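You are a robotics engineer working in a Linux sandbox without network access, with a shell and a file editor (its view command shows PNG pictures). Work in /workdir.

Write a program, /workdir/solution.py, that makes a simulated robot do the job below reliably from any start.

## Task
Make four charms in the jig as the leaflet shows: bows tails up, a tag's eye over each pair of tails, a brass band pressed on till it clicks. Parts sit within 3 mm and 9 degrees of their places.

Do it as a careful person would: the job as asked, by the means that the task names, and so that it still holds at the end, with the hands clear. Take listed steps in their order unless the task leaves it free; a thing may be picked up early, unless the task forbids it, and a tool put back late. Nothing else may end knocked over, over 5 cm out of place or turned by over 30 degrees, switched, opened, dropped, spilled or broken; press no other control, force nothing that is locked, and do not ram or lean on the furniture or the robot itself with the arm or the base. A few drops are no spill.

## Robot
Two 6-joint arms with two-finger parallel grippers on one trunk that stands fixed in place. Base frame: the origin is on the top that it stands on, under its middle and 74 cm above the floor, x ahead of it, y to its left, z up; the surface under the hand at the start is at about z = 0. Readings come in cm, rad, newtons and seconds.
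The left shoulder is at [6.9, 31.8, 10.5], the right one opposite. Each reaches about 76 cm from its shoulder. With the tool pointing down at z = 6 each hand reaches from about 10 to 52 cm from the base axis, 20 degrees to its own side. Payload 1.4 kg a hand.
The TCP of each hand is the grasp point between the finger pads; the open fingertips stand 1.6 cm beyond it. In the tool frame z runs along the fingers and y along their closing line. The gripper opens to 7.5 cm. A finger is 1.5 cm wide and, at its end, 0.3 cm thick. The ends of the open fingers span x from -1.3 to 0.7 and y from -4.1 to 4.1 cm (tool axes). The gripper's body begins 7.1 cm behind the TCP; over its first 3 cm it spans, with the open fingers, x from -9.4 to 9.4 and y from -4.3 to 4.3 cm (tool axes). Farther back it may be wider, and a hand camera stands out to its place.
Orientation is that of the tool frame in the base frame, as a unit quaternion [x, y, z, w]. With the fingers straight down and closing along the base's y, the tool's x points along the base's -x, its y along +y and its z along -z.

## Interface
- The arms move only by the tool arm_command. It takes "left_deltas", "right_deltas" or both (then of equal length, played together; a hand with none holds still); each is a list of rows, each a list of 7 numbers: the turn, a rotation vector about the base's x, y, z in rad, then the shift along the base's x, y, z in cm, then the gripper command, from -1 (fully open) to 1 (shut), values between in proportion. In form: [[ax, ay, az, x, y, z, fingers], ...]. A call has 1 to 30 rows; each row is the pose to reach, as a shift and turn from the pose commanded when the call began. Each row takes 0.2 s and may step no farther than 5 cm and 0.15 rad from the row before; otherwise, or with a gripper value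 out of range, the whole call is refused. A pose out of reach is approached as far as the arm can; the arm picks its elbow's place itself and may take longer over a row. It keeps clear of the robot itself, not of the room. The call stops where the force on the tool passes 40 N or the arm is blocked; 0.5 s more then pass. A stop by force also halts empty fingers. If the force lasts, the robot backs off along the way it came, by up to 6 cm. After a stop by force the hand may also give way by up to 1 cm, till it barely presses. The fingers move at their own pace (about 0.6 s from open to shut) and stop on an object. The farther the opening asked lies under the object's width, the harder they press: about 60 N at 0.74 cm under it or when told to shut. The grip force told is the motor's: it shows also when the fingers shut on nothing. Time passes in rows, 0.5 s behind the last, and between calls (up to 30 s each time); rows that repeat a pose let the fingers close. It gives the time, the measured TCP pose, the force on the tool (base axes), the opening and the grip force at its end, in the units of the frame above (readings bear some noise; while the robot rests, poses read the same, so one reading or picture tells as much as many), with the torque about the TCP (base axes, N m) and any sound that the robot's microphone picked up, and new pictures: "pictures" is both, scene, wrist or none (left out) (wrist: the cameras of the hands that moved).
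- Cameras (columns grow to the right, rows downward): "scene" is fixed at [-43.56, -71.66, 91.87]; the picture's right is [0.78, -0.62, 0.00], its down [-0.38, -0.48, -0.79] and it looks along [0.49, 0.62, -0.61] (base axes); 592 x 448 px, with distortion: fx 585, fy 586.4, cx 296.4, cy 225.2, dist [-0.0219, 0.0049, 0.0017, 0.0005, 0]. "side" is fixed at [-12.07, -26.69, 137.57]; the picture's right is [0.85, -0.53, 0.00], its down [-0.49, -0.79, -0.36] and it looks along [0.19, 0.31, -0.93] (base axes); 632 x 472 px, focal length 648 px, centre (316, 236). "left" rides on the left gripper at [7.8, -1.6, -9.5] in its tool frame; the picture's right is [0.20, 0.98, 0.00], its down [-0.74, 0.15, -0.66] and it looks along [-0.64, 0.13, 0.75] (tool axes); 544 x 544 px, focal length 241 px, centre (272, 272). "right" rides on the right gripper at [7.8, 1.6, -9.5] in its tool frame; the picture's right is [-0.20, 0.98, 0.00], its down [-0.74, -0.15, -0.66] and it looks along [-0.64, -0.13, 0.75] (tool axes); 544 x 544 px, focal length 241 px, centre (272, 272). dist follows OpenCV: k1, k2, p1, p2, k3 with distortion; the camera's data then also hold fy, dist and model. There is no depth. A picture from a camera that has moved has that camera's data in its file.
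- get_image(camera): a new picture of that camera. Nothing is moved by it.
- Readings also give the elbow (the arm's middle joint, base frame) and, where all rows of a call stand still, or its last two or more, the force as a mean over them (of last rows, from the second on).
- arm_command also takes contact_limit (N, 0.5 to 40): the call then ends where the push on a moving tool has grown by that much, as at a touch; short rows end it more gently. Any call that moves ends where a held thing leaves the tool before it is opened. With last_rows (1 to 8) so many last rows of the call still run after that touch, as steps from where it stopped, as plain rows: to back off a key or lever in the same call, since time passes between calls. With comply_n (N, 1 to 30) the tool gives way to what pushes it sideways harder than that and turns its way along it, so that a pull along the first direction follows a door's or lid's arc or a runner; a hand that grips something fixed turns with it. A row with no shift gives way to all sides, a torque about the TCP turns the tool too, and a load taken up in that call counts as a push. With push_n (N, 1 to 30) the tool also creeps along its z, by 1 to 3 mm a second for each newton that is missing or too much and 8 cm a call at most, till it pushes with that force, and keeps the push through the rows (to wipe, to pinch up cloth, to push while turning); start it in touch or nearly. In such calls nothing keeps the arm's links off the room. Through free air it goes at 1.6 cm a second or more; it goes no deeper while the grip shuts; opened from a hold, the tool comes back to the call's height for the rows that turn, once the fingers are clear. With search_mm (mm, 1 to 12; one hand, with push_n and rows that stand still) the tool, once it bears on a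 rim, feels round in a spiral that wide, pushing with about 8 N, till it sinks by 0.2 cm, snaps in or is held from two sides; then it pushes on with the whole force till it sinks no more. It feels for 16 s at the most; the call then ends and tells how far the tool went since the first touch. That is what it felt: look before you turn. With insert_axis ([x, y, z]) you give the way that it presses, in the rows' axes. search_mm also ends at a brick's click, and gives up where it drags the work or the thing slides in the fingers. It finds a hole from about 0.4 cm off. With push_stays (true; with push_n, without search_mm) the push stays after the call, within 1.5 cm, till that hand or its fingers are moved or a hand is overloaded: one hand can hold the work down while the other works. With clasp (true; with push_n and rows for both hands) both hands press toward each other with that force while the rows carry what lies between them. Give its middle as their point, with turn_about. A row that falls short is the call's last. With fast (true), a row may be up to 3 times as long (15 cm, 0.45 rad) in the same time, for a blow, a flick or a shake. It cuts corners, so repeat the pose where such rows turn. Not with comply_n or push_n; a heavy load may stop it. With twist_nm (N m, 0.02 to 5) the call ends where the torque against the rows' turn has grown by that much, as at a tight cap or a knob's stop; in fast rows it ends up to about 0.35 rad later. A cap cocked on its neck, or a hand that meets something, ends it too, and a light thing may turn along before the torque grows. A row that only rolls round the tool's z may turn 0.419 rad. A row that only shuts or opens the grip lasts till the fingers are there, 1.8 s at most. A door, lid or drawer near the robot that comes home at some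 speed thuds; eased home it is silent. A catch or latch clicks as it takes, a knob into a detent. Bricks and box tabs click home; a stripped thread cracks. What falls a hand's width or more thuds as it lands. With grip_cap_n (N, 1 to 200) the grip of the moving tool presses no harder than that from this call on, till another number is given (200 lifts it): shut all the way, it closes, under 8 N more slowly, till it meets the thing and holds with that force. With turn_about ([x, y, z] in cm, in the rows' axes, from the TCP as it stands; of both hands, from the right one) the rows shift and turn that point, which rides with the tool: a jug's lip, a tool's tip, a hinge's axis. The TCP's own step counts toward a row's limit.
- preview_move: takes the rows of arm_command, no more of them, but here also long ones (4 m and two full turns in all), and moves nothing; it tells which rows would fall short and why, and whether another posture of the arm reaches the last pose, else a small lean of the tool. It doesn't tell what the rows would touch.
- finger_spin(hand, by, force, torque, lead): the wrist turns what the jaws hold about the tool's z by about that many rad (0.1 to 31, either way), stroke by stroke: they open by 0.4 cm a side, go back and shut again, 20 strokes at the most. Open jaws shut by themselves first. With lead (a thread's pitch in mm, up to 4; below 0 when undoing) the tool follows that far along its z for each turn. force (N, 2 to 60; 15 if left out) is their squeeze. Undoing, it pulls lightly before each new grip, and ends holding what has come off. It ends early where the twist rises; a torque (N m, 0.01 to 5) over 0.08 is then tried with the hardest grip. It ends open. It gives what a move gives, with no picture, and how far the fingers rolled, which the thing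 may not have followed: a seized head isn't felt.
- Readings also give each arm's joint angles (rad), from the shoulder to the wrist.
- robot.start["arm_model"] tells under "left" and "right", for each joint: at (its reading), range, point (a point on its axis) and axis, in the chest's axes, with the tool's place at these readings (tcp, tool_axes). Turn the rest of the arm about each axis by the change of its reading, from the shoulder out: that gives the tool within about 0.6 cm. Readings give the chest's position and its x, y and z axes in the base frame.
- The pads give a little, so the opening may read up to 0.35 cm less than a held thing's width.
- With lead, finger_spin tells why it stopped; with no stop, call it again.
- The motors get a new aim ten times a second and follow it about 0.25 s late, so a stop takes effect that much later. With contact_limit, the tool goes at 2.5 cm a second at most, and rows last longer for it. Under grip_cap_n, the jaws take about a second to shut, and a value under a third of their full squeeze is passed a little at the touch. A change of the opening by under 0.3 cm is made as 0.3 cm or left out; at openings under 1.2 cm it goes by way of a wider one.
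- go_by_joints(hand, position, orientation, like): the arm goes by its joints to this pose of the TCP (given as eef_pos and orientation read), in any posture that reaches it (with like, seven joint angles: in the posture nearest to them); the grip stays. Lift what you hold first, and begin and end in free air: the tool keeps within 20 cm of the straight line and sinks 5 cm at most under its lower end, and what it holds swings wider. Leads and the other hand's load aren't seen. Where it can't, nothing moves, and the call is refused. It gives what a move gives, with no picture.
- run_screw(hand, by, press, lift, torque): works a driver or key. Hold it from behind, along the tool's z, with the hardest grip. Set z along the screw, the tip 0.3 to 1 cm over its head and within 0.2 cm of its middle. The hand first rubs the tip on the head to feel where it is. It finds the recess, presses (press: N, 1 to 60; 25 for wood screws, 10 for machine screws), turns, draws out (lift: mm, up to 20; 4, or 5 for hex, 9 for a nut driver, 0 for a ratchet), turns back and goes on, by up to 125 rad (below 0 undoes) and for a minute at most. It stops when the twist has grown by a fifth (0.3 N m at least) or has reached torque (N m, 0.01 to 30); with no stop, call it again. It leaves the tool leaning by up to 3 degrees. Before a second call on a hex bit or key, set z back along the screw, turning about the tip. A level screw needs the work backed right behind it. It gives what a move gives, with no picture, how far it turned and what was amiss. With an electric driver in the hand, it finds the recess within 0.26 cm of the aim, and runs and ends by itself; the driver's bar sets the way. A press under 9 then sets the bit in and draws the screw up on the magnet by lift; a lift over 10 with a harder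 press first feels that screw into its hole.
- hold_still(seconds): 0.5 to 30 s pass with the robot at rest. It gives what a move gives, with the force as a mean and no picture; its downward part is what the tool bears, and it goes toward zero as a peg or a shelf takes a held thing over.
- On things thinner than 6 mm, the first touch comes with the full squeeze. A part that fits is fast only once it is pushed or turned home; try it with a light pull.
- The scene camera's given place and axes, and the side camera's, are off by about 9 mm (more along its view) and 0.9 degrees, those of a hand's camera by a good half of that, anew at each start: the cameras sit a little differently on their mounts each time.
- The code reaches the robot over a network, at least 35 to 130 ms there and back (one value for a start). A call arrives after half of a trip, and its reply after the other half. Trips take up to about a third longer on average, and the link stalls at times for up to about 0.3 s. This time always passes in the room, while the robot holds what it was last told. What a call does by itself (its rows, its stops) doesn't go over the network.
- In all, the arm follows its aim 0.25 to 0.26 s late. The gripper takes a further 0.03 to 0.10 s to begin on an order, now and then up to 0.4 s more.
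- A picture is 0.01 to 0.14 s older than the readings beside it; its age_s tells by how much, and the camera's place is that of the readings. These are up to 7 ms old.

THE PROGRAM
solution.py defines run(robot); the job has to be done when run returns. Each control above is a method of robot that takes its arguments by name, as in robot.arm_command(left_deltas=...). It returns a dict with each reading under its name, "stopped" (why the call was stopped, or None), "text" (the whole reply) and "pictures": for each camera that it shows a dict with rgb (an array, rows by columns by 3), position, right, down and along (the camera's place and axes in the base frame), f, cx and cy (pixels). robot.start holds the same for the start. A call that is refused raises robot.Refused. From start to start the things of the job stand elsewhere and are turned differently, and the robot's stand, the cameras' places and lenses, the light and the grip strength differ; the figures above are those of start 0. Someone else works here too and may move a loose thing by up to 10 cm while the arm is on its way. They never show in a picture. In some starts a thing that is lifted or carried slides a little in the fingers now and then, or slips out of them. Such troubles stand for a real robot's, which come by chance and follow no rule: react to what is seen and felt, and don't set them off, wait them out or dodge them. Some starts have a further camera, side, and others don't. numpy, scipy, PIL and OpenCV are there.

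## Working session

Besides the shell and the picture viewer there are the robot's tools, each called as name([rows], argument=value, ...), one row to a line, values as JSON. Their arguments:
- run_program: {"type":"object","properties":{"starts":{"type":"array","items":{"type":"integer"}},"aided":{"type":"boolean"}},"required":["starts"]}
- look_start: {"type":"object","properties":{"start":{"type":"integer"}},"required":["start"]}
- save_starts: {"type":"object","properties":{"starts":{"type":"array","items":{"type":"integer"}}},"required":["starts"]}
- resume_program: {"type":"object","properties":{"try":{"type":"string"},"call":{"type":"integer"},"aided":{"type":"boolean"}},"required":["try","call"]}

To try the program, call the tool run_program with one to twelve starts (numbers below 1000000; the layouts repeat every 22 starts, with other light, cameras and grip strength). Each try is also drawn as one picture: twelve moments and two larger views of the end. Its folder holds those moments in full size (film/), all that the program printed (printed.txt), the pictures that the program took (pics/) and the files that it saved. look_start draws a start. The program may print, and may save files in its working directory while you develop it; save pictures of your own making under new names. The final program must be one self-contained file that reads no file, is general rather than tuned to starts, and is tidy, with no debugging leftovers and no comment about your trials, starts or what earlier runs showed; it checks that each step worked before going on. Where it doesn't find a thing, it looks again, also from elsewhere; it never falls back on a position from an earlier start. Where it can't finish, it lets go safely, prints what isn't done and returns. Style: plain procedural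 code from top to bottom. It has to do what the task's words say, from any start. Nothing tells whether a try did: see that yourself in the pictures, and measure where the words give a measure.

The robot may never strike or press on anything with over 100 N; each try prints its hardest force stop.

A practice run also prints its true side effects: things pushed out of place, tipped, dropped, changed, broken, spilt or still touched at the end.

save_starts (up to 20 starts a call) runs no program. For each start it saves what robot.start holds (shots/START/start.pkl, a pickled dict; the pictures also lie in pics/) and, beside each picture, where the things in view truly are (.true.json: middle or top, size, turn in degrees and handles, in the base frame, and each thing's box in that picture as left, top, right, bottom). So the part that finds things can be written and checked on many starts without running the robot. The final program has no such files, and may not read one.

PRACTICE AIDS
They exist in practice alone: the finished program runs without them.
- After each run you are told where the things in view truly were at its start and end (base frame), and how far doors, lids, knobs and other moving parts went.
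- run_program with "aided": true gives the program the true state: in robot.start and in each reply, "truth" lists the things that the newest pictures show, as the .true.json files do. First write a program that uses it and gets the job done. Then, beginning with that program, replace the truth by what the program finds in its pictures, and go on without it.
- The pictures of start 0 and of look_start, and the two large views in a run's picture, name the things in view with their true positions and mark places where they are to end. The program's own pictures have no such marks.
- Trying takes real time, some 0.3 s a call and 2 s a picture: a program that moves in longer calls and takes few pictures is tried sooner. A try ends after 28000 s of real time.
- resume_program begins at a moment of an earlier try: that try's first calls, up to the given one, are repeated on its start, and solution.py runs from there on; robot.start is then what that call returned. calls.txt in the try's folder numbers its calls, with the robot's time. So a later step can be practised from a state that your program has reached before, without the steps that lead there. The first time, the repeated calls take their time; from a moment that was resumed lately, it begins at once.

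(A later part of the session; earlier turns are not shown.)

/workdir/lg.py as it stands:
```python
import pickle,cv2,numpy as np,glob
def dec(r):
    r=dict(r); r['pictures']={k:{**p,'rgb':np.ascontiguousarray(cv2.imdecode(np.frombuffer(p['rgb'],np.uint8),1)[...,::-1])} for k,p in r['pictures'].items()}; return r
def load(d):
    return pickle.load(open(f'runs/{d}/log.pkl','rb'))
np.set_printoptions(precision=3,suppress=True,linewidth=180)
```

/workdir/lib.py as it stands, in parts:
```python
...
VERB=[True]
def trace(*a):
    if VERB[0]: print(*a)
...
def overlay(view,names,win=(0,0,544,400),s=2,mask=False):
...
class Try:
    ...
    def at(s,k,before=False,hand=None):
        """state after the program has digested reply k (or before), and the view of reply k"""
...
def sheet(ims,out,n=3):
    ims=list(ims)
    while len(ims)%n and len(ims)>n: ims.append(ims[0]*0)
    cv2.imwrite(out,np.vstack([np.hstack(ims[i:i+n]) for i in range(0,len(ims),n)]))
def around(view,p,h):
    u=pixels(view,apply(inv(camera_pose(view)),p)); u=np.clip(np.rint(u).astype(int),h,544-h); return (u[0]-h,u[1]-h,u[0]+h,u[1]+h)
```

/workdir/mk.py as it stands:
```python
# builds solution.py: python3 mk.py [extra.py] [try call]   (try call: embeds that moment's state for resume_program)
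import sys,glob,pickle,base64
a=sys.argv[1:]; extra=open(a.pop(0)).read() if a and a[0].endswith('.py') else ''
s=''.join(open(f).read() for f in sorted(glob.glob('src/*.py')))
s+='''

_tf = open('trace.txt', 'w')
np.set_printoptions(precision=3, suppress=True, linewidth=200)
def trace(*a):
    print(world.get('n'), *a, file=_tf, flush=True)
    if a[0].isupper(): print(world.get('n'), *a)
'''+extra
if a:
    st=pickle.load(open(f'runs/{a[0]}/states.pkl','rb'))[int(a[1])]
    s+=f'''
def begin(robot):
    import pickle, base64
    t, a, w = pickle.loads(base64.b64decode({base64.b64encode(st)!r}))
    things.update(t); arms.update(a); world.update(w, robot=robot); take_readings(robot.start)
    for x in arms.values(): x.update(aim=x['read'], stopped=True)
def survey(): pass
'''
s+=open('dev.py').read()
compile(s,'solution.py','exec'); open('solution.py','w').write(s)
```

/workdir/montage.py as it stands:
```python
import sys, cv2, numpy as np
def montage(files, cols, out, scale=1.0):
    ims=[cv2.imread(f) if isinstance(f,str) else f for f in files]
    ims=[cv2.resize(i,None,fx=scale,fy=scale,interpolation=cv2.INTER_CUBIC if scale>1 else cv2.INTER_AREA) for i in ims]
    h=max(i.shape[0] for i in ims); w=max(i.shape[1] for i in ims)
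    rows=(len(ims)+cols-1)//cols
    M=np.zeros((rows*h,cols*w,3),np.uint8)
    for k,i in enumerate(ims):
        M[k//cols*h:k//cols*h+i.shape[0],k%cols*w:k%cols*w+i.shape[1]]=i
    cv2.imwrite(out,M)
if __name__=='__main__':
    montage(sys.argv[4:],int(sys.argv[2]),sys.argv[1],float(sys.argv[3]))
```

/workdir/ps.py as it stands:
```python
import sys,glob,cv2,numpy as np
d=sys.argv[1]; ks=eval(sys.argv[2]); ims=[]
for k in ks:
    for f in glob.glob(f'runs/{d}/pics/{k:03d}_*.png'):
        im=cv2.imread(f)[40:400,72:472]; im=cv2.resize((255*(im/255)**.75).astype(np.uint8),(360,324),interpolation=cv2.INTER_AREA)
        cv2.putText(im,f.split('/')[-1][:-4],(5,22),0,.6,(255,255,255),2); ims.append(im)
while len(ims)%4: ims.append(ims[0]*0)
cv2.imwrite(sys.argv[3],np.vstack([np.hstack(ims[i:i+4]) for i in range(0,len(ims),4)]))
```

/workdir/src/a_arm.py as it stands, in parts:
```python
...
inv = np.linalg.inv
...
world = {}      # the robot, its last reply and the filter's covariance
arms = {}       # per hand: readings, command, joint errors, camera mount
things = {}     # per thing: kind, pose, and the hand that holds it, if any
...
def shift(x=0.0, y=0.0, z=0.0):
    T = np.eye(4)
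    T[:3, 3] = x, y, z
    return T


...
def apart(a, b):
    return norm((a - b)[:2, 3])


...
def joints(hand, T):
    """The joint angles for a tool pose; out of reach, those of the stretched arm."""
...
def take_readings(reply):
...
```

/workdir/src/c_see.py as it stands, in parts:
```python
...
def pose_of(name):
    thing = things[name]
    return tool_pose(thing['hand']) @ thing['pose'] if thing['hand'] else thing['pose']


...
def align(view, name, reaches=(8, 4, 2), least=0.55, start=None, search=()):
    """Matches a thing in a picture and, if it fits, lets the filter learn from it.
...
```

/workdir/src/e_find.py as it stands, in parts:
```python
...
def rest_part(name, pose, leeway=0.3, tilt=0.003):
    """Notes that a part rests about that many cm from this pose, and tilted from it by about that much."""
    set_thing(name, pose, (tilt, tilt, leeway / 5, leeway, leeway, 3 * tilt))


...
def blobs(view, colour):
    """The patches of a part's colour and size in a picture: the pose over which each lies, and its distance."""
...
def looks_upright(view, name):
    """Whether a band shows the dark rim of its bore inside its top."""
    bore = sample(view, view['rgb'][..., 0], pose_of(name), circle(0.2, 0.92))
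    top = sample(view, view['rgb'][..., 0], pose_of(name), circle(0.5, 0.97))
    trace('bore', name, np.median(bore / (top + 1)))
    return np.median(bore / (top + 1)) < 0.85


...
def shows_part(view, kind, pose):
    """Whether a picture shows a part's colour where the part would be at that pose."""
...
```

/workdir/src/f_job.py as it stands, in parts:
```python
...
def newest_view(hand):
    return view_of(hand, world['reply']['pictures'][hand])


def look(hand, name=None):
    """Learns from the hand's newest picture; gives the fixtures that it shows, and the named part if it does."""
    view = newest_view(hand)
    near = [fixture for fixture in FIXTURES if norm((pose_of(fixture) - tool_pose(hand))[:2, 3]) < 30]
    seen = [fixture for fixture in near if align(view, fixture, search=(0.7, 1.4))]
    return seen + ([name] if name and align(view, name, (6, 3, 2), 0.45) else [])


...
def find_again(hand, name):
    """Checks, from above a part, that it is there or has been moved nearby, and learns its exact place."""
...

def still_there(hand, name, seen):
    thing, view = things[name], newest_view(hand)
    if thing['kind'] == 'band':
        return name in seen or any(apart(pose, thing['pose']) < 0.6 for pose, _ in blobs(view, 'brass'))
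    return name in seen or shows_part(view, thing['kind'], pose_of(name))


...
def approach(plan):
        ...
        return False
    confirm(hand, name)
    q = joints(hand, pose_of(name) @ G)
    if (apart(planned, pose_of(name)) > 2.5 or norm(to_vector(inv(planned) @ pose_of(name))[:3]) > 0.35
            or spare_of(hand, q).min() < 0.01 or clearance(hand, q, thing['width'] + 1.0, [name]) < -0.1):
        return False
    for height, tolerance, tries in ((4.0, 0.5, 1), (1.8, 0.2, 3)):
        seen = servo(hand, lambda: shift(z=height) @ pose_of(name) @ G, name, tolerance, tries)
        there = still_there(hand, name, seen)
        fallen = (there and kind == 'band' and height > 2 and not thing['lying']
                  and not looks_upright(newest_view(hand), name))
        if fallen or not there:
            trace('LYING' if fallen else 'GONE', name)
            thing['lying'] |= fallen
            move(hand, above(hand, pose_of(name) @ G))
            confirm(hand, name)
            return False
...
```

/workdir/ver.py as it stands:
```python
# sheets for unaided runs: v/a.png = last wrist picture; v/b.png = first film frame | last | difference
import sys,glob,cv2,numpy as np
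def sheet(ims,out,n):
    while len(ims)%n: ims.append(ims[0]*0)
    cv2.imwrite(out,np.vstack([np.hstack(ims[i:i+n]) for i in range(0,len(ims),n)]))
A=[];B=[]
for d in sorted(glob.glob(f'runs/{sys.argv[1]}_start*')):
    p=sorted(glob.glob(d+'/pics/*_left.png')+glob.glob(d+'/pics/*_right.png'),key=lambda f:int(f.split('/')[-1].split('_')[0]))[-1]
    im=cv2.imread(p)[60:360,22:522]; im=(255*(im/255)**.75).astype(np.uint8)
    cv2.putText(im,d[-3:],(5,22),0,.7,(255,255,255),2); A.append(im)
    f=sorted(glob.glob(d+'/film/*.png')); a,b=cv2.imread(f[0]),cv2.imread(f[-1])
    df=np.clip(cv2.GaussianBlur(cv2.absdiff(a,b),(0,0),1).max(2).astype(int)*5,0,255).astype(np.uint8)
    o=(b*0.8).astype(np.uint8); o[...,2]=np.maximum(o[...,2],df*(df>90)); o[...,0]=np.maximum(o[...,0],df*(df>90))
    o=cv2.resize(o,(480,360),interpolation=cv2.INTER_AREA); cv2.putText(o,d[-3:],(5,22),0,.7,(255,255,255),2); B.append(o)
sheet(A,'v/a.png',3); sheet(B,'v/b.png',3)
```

View /workdir/v/a.png

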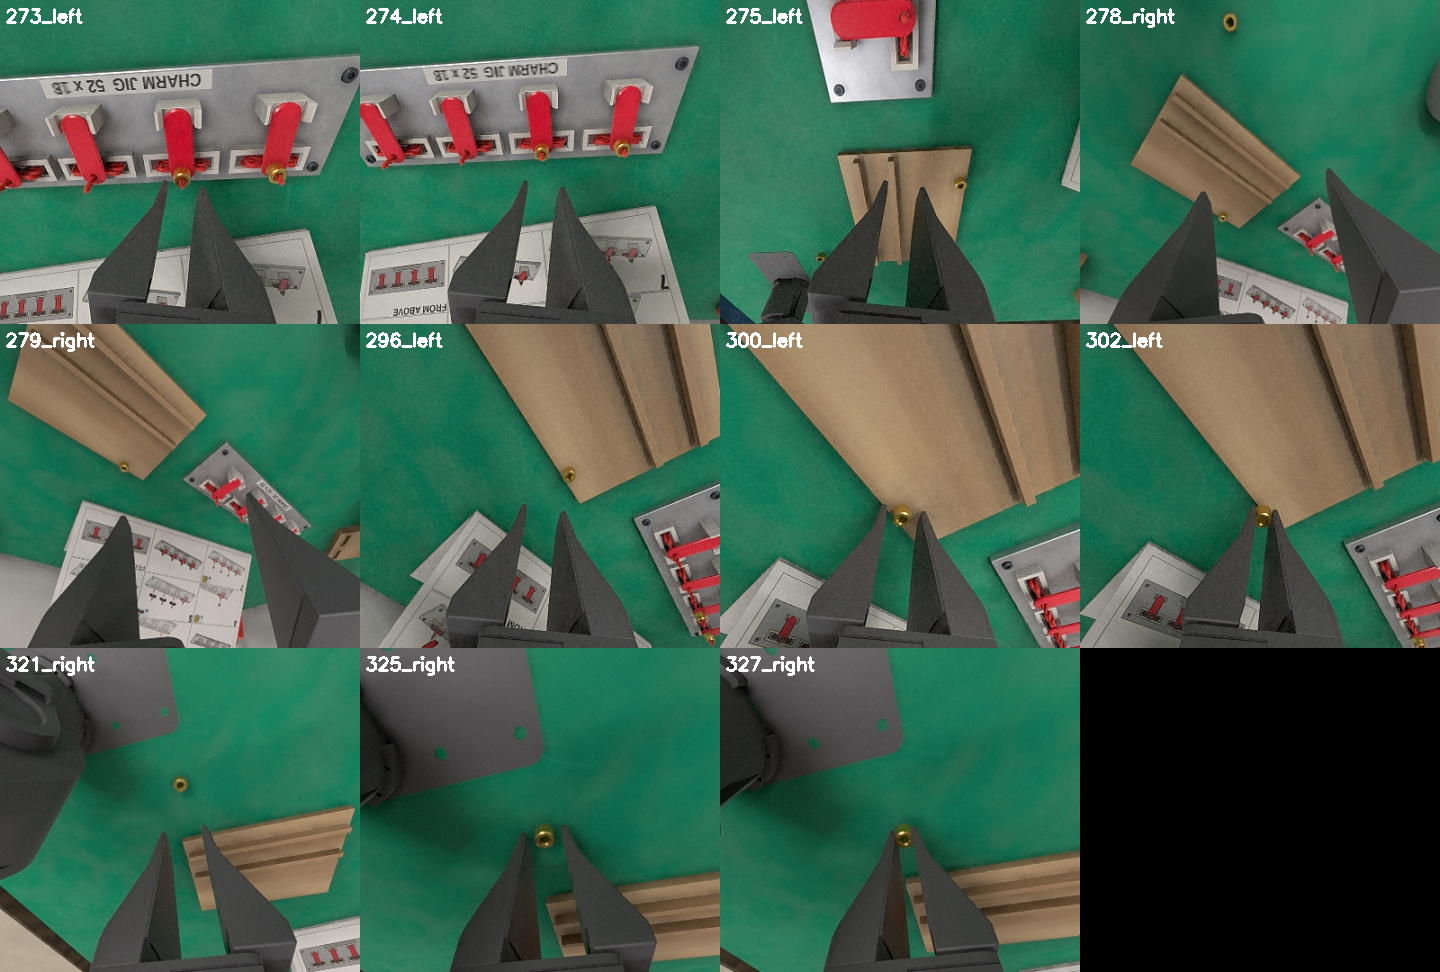

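View /workdir/v/b.png

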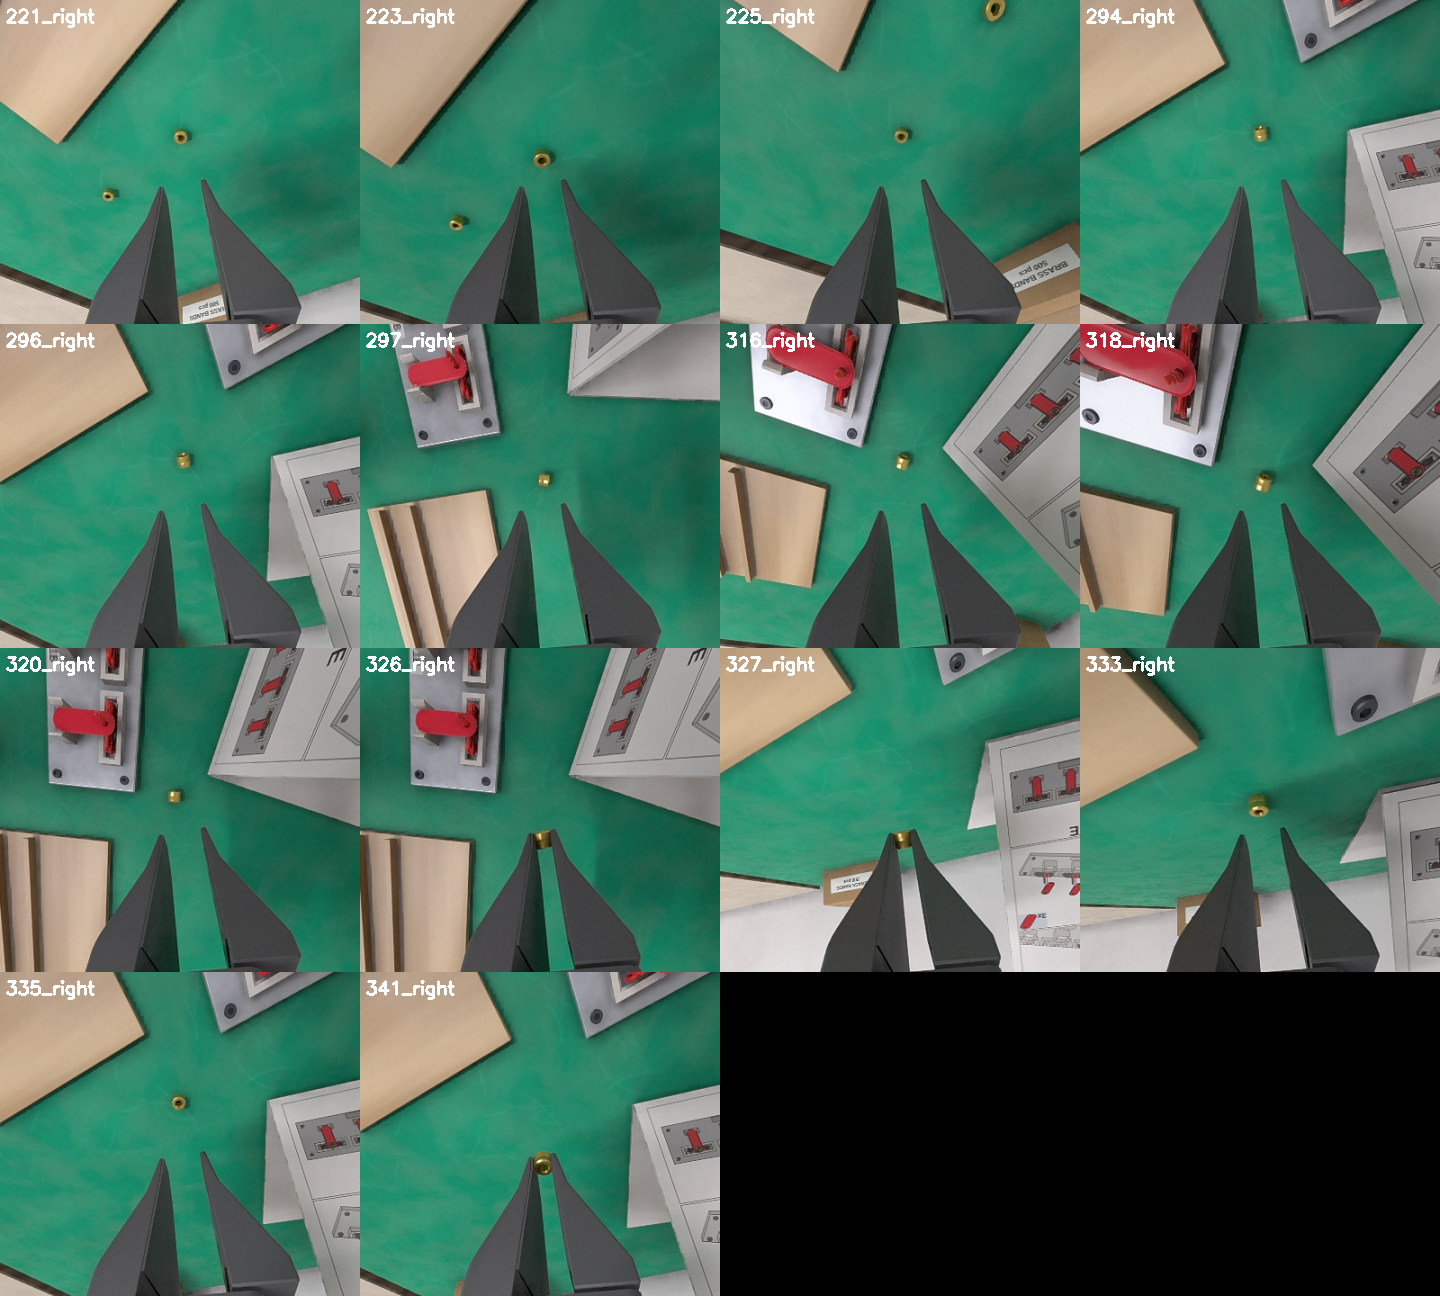

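```bash
cd /workdir; grep -h " bore " runs/02[0-9]_*/trace.txt runs/030_*/trace.txt runs/01[6-9]_*/trace.txt | awk '{print $NF}' | python3 -c "
import sys,numpy as np
v=np.array([float(x) for x in sys.stdin]); print(len(v)); print(np.histogram(v,bins=np.arange(0,1.6,.05))[0]); print(np.sort(v)[-30:].round(2))"
grep -l "bores.pkl" *.py; python3 - <<'E'
import cv2,numpy as np,glob
ims=[]
for k in (221,222,223,224,225,226,227,278,279,280,281,282):
    for f in glob.glob(f'runs/032_start157/pics/{k:03d}_*.png'):
        im=cv2.imread(f); b,g,r=[im[...,i].astype(float) for i in range(3)]
        m=((g-b)/(r+g+b+15)>0.18)&((r-g)/(r+g+b+15)>-0.05); m[:140]=0; m[270:]=0; m[:,:240]=0; m[:,310:]=0
        y,x=np.argwhere(m).mean(0).astype(int) if m.any() else (200,272)
        c=cv2.resize(im[y-20:y+20,x-20:x+20],(240,240),interpolation=cv2.INTER_CUBIC); cv2.putText(c,str(k),(5,22),0,.6,(255,255,255),2); ims.append(c)
while len(ims)%6: ims.append(ims[0]*0)
cv2.imwrite('v/a.png',np.vstack([np.hstack(ims[i:i+6]) for i in range(0,len(ims),6)]))
E
```

```text
343
[ 1  4 18 26 49 61 62 41 25 22 10  4  5  5  2  0  0  0  0  0  0  1  0  0
  0  1  1  0  1  0  1]
[0.52 0.52 0.53 0.53 0.53 0.54 0.56 0.56 0.57 0.6  0.61 0.63 0.64 0.64
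 0.65 0.67 0.68 0.69 0.69 0.7  0.72 0.75 1.08 1.27 1.35 1.43 1.53 1.62
 2.92 4.6 ]
g5.py
```

View /workdir/v/a.png

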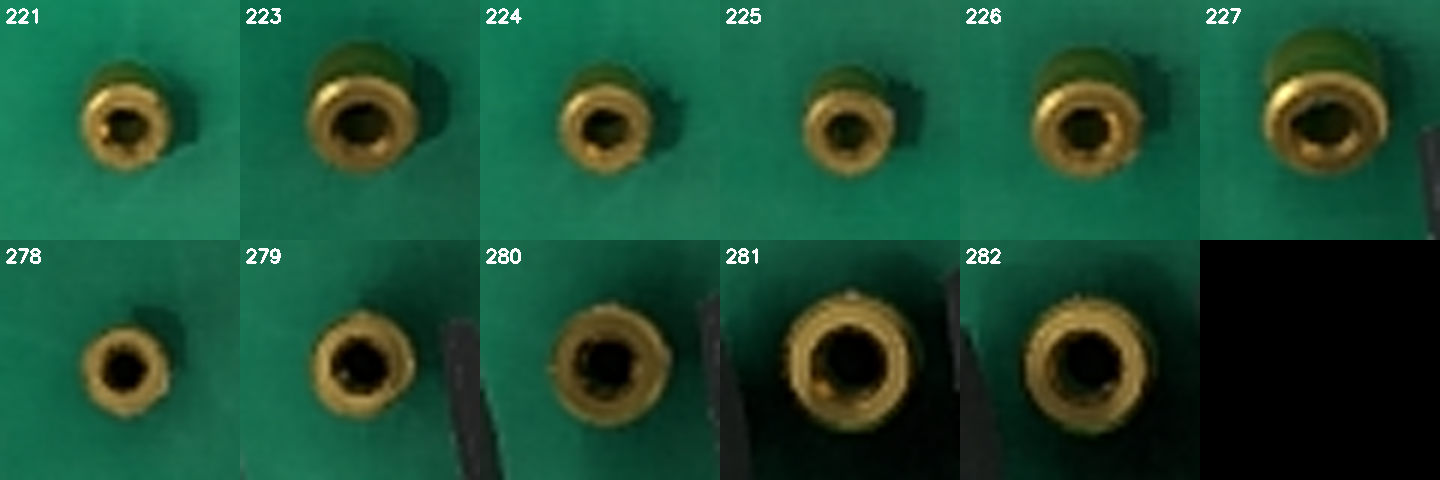

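```bash
cd /workdir; python3 mk.py
```

```text
(no output)
```

run_program(starts=[157], aided=true)

```text
start 157: the program ran to its end; ended at 401 s after 261 calls; force stops 0; side effects: none; picture: runs/033_start157/film.png
truly, at the start (base frame, cm): stiff-tailed bow middle [13.7, 6.8, 2.8], turned -122.0 degrees; blank tag middle [17.1, -37.3, 2.0], turned 0.0 degrees; stiff-tailed bow middle [9.8, 0.7, 2.8], turned -122.0 degrees; blank tag middle [17.2, -41.7, 2.0], turned 0.0 degrees; stiff-tailed bow middle [19.1, 3.4, 2.8], turned -122.0 degrees; blank tag middle [17.2, -46.1, 2.0], turned 0.0 degrees; stiff-tailed bow middle [15.2, -2.7, 2.8], turned -122.0 degrees; blank tag middle [17.2, -50.5, 2.0], turned 0.0 degrees; brass crimp band middle [33.5, -54.0, 0.5], turned -3.0 degrees; brass crimp band middle [16.1, -12.9, 0.5], turned -177.0 degrees; brass crimp band middle [33.7, -43.6, 0.5], turned -175.0 degrees; brass crimp band middle [32.4, -22.6, 0.5], turned 178.0 degrees; tag rest middle [20.2, -43.8, 0.9], turned -90.0 degrees; red cord cone middle [63.6, 27.0, 8.4], turned -90.0 degrees; bow holder middle [14.5, 2.0, 0.8], turned -122.0 degrees; leaflet middle [49.7, -9.2, 13.3], turned -102.0 degrees
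truly, at the end (base frame, cm): stiff-tailed bow middle [26.9, -5.0, 2.8], turned 90.0 degrees; blank tag middle [25.1, -24.9, 2.8], turned 0.0 degrees; stiff-tailed bow middle [26.9, -24.9, 2.8], turned -90.0 degrees; blank tag middle [25.0, -5.1, 2.8], turned 0.0 degrees; stiff-tailed bow middle [26.9, -18.3, 2.8], turned 90.0 degrees; blank tag middle [25.1, -11.7, 2.8], turned 1.0 degrees; stiff-tailed bow middle [26.9, -11.7, 2.8], turned 90.0 degrees; blank tag middle [25.0, -18.3, 2.8], turned 0.0 degrees; brass crimp band middle [26.9, -18.3, 3.5], turned 56.0 degrees; brass crimp band middle [26.9, -24.9, 3.5], turned 137.0 degrees; brass crimp band middle [26.9, -11.7, 3.5], turned -131.0 degrees; brass crimp band middle [26.9, -5.0, 3.5], turned 131.0 degrees; tag rest middle [20.2, -43.8, 0.9], turned -90.0 degrees; bow holder middle [14.5, 2.1, 0.8], turned -122.0 degrees; red cord cone middle [63.6, 27.0, 8.4], turned -90.0 degrees
calls 262 real 1361 cpu 67
```

```bash
cd /workdir; grep -n -E " (plan band|bore) " runs/033_start157/trace.txt | cut -c1-150; cat > g45.py <<'E'
from lib import *
import json,sys
T=Try('033_start157'); k0=int(sys.argv[1]); name='band '+sys.argv[2]
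def cam(p):
    C=shift(*p['position']); C[:3,:3]=Rotation.from_matrix(np.transpose([p[k] for k in('right','down','along')])).as_matrix(); return C
r=dec(T.L[0][2]); T.at(1); take_readings(r); nominal=inv(arms['right']['read'])@cam(r['pictures']['right'])
ims=[]
for dx,dy in((0,0),(.3,0),(-.3,0),(0,.3),(0,-.3)):
  T.at(k0,before=True); rest_part(name,shift(dx,dy)@pose_of(name)); print('--',dx,dy)
  for k in(221,223,224):
    p=json.load(open(f'runs/032_start157/pics/{k}_right.json')); p['rgb']=cv2.imread(f'runs/032_start157/pics/{k}_right.png')[...,::-1].copy()
    read=cam(p)@inv(nominal); arms['right'].update(read=read,q=joints('right',read),gap=2.2); world['reply']=dict(pictures=dict(right=p))
    VERB[0]=dx==dy==0
    if k==223: seen=look('right',name)
    else: seen=find_again('right',name)
    VERB[0]=True; print(k,seen,pose_of(name)[:3,3],end=' '); v=newest_view('right'); looks_upright(v,name)
    if dx==dy==0: ims.append(overlay(v,[name],around(v,pose_of(name)[:3,3],20),8))
sheet(ims,'v/a.png')
E
```

```text
195:47 plan band 14 0 right 0.4075807554995351 [ 0.  0. -1.] [27.076 -5.021  2.88 ]
204:49 bore band 14 0.28589222
670:188 plan band 15 1 right 0.3304119835366839 [ 0. -0. -1.] [ 26.929 -11.588   2.881]
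678:190 bore band 15 0.33397794
733:213 plan band 16 2 right 0.3125822470279059 [ 0. -0. -1.] [ 26.839 -18.193   2.881]
740:215 bore band 16 0.20726532
796:237 plan band 13 3 right 0.2855256352327965 [ 0.  0. -1.] [ 26.75  -24.796   2.88 ]
805:239 bore band 13 0.34006184
```

```bash
cd /workdir; python3 g45.py 189 15 2>&1 | cut -c1-190 | head -50
```

```text
-- 0 0
align jig 0 0.0 0.0 [0. 0. 0. 0. 0. 0.] [0.006 0.008 0.005 0.291 0.176 0.177]
align rest 55 1.0 1.9 [-0.002  0.005  0.001 -0.213 -0.08   0.103] [0.003 0.003 0.001 0.006 0.075 0.103]
align band 15 42 0.95 0.1 [-0.     0.001  0.     0.049 -0.071 -0.022] [0.004 0.004 0.06  0.035 0.032 0.104]
221 True [ 33.433 -43.571  -0.   ] bore band 15 0.3390202
align jig 0 0.0 0.0 [0. 0. 0. 0. 0. 0.] [0.005 0.007 0.005 0.226 0.136 0.166]
align rest 48 1.0 1.6 [-0.001 -0.004 -0.     0.195 -0.029 -0.065] [0.003 0.003 0.001 0.006 0.082 0.092]
align band 15 42 0.9 62.7 [-0.005  0.008  0.003 -0.182 -0.117 -0.385] [0.004 0.004 0.06  0.03  0.029 0.075]
223 ['rest'] [ 33.444 -43.572  -0.   ] bore band 15 2.512362
align jig 0 0.0 0.0 [0. 0. 0. 0. 0. 0.] [0.005 0.007 0.005 0.242 0.154 0.172]
align rest 54 1.0 1.0 [ 0.     0.     0.003  0.071 -0.007 -0.044] [0.003 0.003 0.001 0.007 0.074 0.102]
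align band 15 42 0.9 0.1 [-0.    -0.    -0.     0.009 -0.051  0.014] [0.004 0.004 0.06  0.032 0.03  0.103]
224 True [ 33.116 -43.459   0.   ] bore band 15 0.3061035
-- 0.3 0
221 True [ 33.433 -43.571  -0.   ] bore band 15 0.3390202
223 ['rest'] [ 33.444 -43.572  -0.   ] bore band 15 2.512362
224 True [ 33.116 -43.459   0.   ] bore band 15 0.3061035
-- -0.3 0
221 True [ 33.433 -43.571  -0.   ] bore band 15 0.3390202
223 ['rest'] [ 33.444 -43.572  -0.   ] bore band 15 2.512362
224 True [ 33.116 -43.459   0.   ] bore band 15 0.3061035
-- 0 0.3
221 True [ 33.433 -43.571  -0.   ] bore band 15 0.3390202
223 ['rest'] [ 33.444 -43.572  -0.   ] bore band 15 2.512362
224 True [ 33.116 -43.459   0.   ] bore band 15 0.3061035
-- 0 -0.3
221 True [ 33.433 -43.571  -0.   ] bore band 15 0.3390202
223 ['rest'] [ 33.444 -43.572  -0.   ] bore band 15 2.512362
224 True [ 33.116 -43.459   0.   ] bore band 15 0.3061035
```

View /workdir/v/a.png

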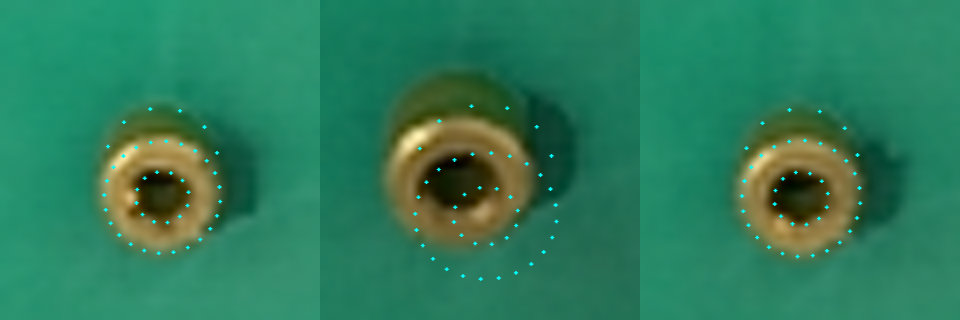

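```bash
cd /workdir; python3 - <<'E'
def sub(f,a,b):
    s=open(f).read(); assert s.count(a)==1,(f,a,s.count(a)); open(f,'w').write(s.replace(a,b))
sub('src/f_job.py','''def still_there(hand, name, seen):
    thing, view = things[name], newest_view(hand)
    if thing['kind'] == 'band':
        return name in seen or any(apart(pose, thing['pose']) < 0.6 for pose, _ in blobs(view, 'brass'))
    return name in seen or shows_part(view, thing['kind'], pose_of(name))
''','''def still_there(hand, name):
    """Whether a part whose edges did not match is yet in its place; a band that has shifted a little is followed."""
    thing, view = things[name], newest_view(hand)
    if thing['kind'] != 'band':
        return shows_part(view, thing['kind'], pose_of(name))
    rest_part(name, thing['pose'])
    return (align(view, name, (6, 3, 2), 0.6, search=(0.4,))
            or any(apart(pose, thing['pose']) < 0.6 for pose, _ in blobs(view, 'brass')))
''')
sub('src/f_job.py',"there = still_there(hand, name, seen)","there = name in seen or still_there(hand, name)")
s=open('g45.py').read().replace("seen=look('right',name)","seen=name in look('right',name) or still_there('right',name)"); open('g45.py','w').write(s)
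E
python3 g45.py 189 15 2>&1 | cut -c1-190 | head -16
cat > g46.py <<'E'
# bands shifted by 0.2..1.0 cm just before the 4 cm picture: outcome of look + still_there + looks_upright
from lib import *
import glob,collections
VERB[0]=False; rng=np.random.default_rng(0); res=collections.defaultdict(collections.Counter)
for d in sorted(glob.glob('runs/030_*')):
    T=Try(d[5:])
    for l in open(d+'/trace.txt'):
        w=l.split()
        if w[1]!='bore': continue
        k=int(w[0]); name='band '+w[3]; hand=T.at(k)['hand']; true=pose_of(name).copy()
        for r in(0.25,0.4,0.55,0.7,1.0):
            T.at(k,before=True); a=rng.uniform(0,6.3); things[name]['pose']=shift(r*np.cos(a),r*np.sin(a))@things[name]['pose']
            there=name in look(hand,name) or still_there(hand,name)
            res[r]['gone' if not there else 'LYING' if not looks_upright(newest_view(hand),name) else 'ok' if apart(true,pose_of(name))<0.2 else 'off']+=1
for r in res: print(r,dict(res[r]))
E
python3 g46.py
```

```text
-- 0 0
align jig 0 0.0 0.0 [0. 0. 0. 0. 0. 0.] [0.006 0.008 0.005 0.291 0.176 0.177]
align rest 55 1.0 1.9 [-0.002  0.005  0.001 -0.213 -0.08   0.103] [0.003 0.003 0.001 0.006 0.075 0.103]
align band 15 42 0.95 0.1 [-0.     0.001  0.     0.049 -0.071 -0.022] [0.004 0.004 0.06  0.035 0.032 0.104]
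221 True [ 33.433 -43.571  -0.   ] bore band 15 0.3390202
align jig 0 0.0 0.0 [0. 0. 0. 0. 0. 0.] [0.005 0.007 0.005 0.226 0.136 0.166]
align rest 48 1.0 1.6 [-0.001 -0.004 -0.     0.195 -0.029 -0.065] [0.003 0.003 0.001 0.006 0.082 0.092]
align band 15 42 0.9 62.7 [-0.005  0.008  0.003 -0.182 -0.117 -0.385] [0.004 0.004 0.06  0.03  0.029 0.075]
align band 15 42 0.74 1.6 [-0.001 -0.    -0.    -0.375  0.042 -0.009] [0.004 0.004 0.06  0.034 0.032 0.084]
223 True [ 33.076 -43.524  -0.   ] bore band 15 0.19889374
align jig 0 0.0 0.0 [0. 0. 0. 0. 0. 0.] [0.005 0.007 0.005 0.242 0.152 0.167]
align rest 54 1.0 1.0 [ 0.     0.     0.003  0.069 -0.005 -0.042] [0.003 0.003 0.001 0.007 0.071 0.098]
align band 15 42 0.9 0.1 [-0.    -0.    -0.     0.009 -0.051  0.013] [0.004 0.004 0.06  0.031 0.029 0.1  ]
224 True [ 33.123 -43.458   0.   ] bore band 15 0.3061035
-- 0.3 0
221 True [ 33.433 -43.571  -0.   ] bore band 15 0.3390202
0.25 {'ok': 44, 'off': 8}
0.4 {'ok': 36, 'off': 15, 'LYING': 1}
0.55 {'ok': 42, 'off': 10}
0.7 {'ok': 39, 'off': 11, 'gone': 2}
1.0 {'gone': 50, 'off': 1, 'ok': 1}
```

```bash
cd /workdir; sed -i "s/true=pose_of(name).copy()/true=inv(tool_pose(hand))@pose_of(name)/; s/apart(true,pose_of(name))<0.2/apart(true,inv(tool_pose(hand))@pose_of(name))<0.15/" g46.py; python3 g46.py; python3 final.py; cp -r src old/src_034; cp solution.py old/solution_034_final.py
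```

```text
0.25 {'ok': 48, 'off': 4}
0.4 {'ok': 47, 'LYING': 1, 'off': 4}
0.55 {'ok': 50, 'off': 2}
0.7 {'ok': 49, 'gone': 2, 'off': 1}
1.0 {'gone': 50, 'ok': 2}
unused top: ['run']
unused in calibrate_mount {'X'}
1827 lines; longest 120
```

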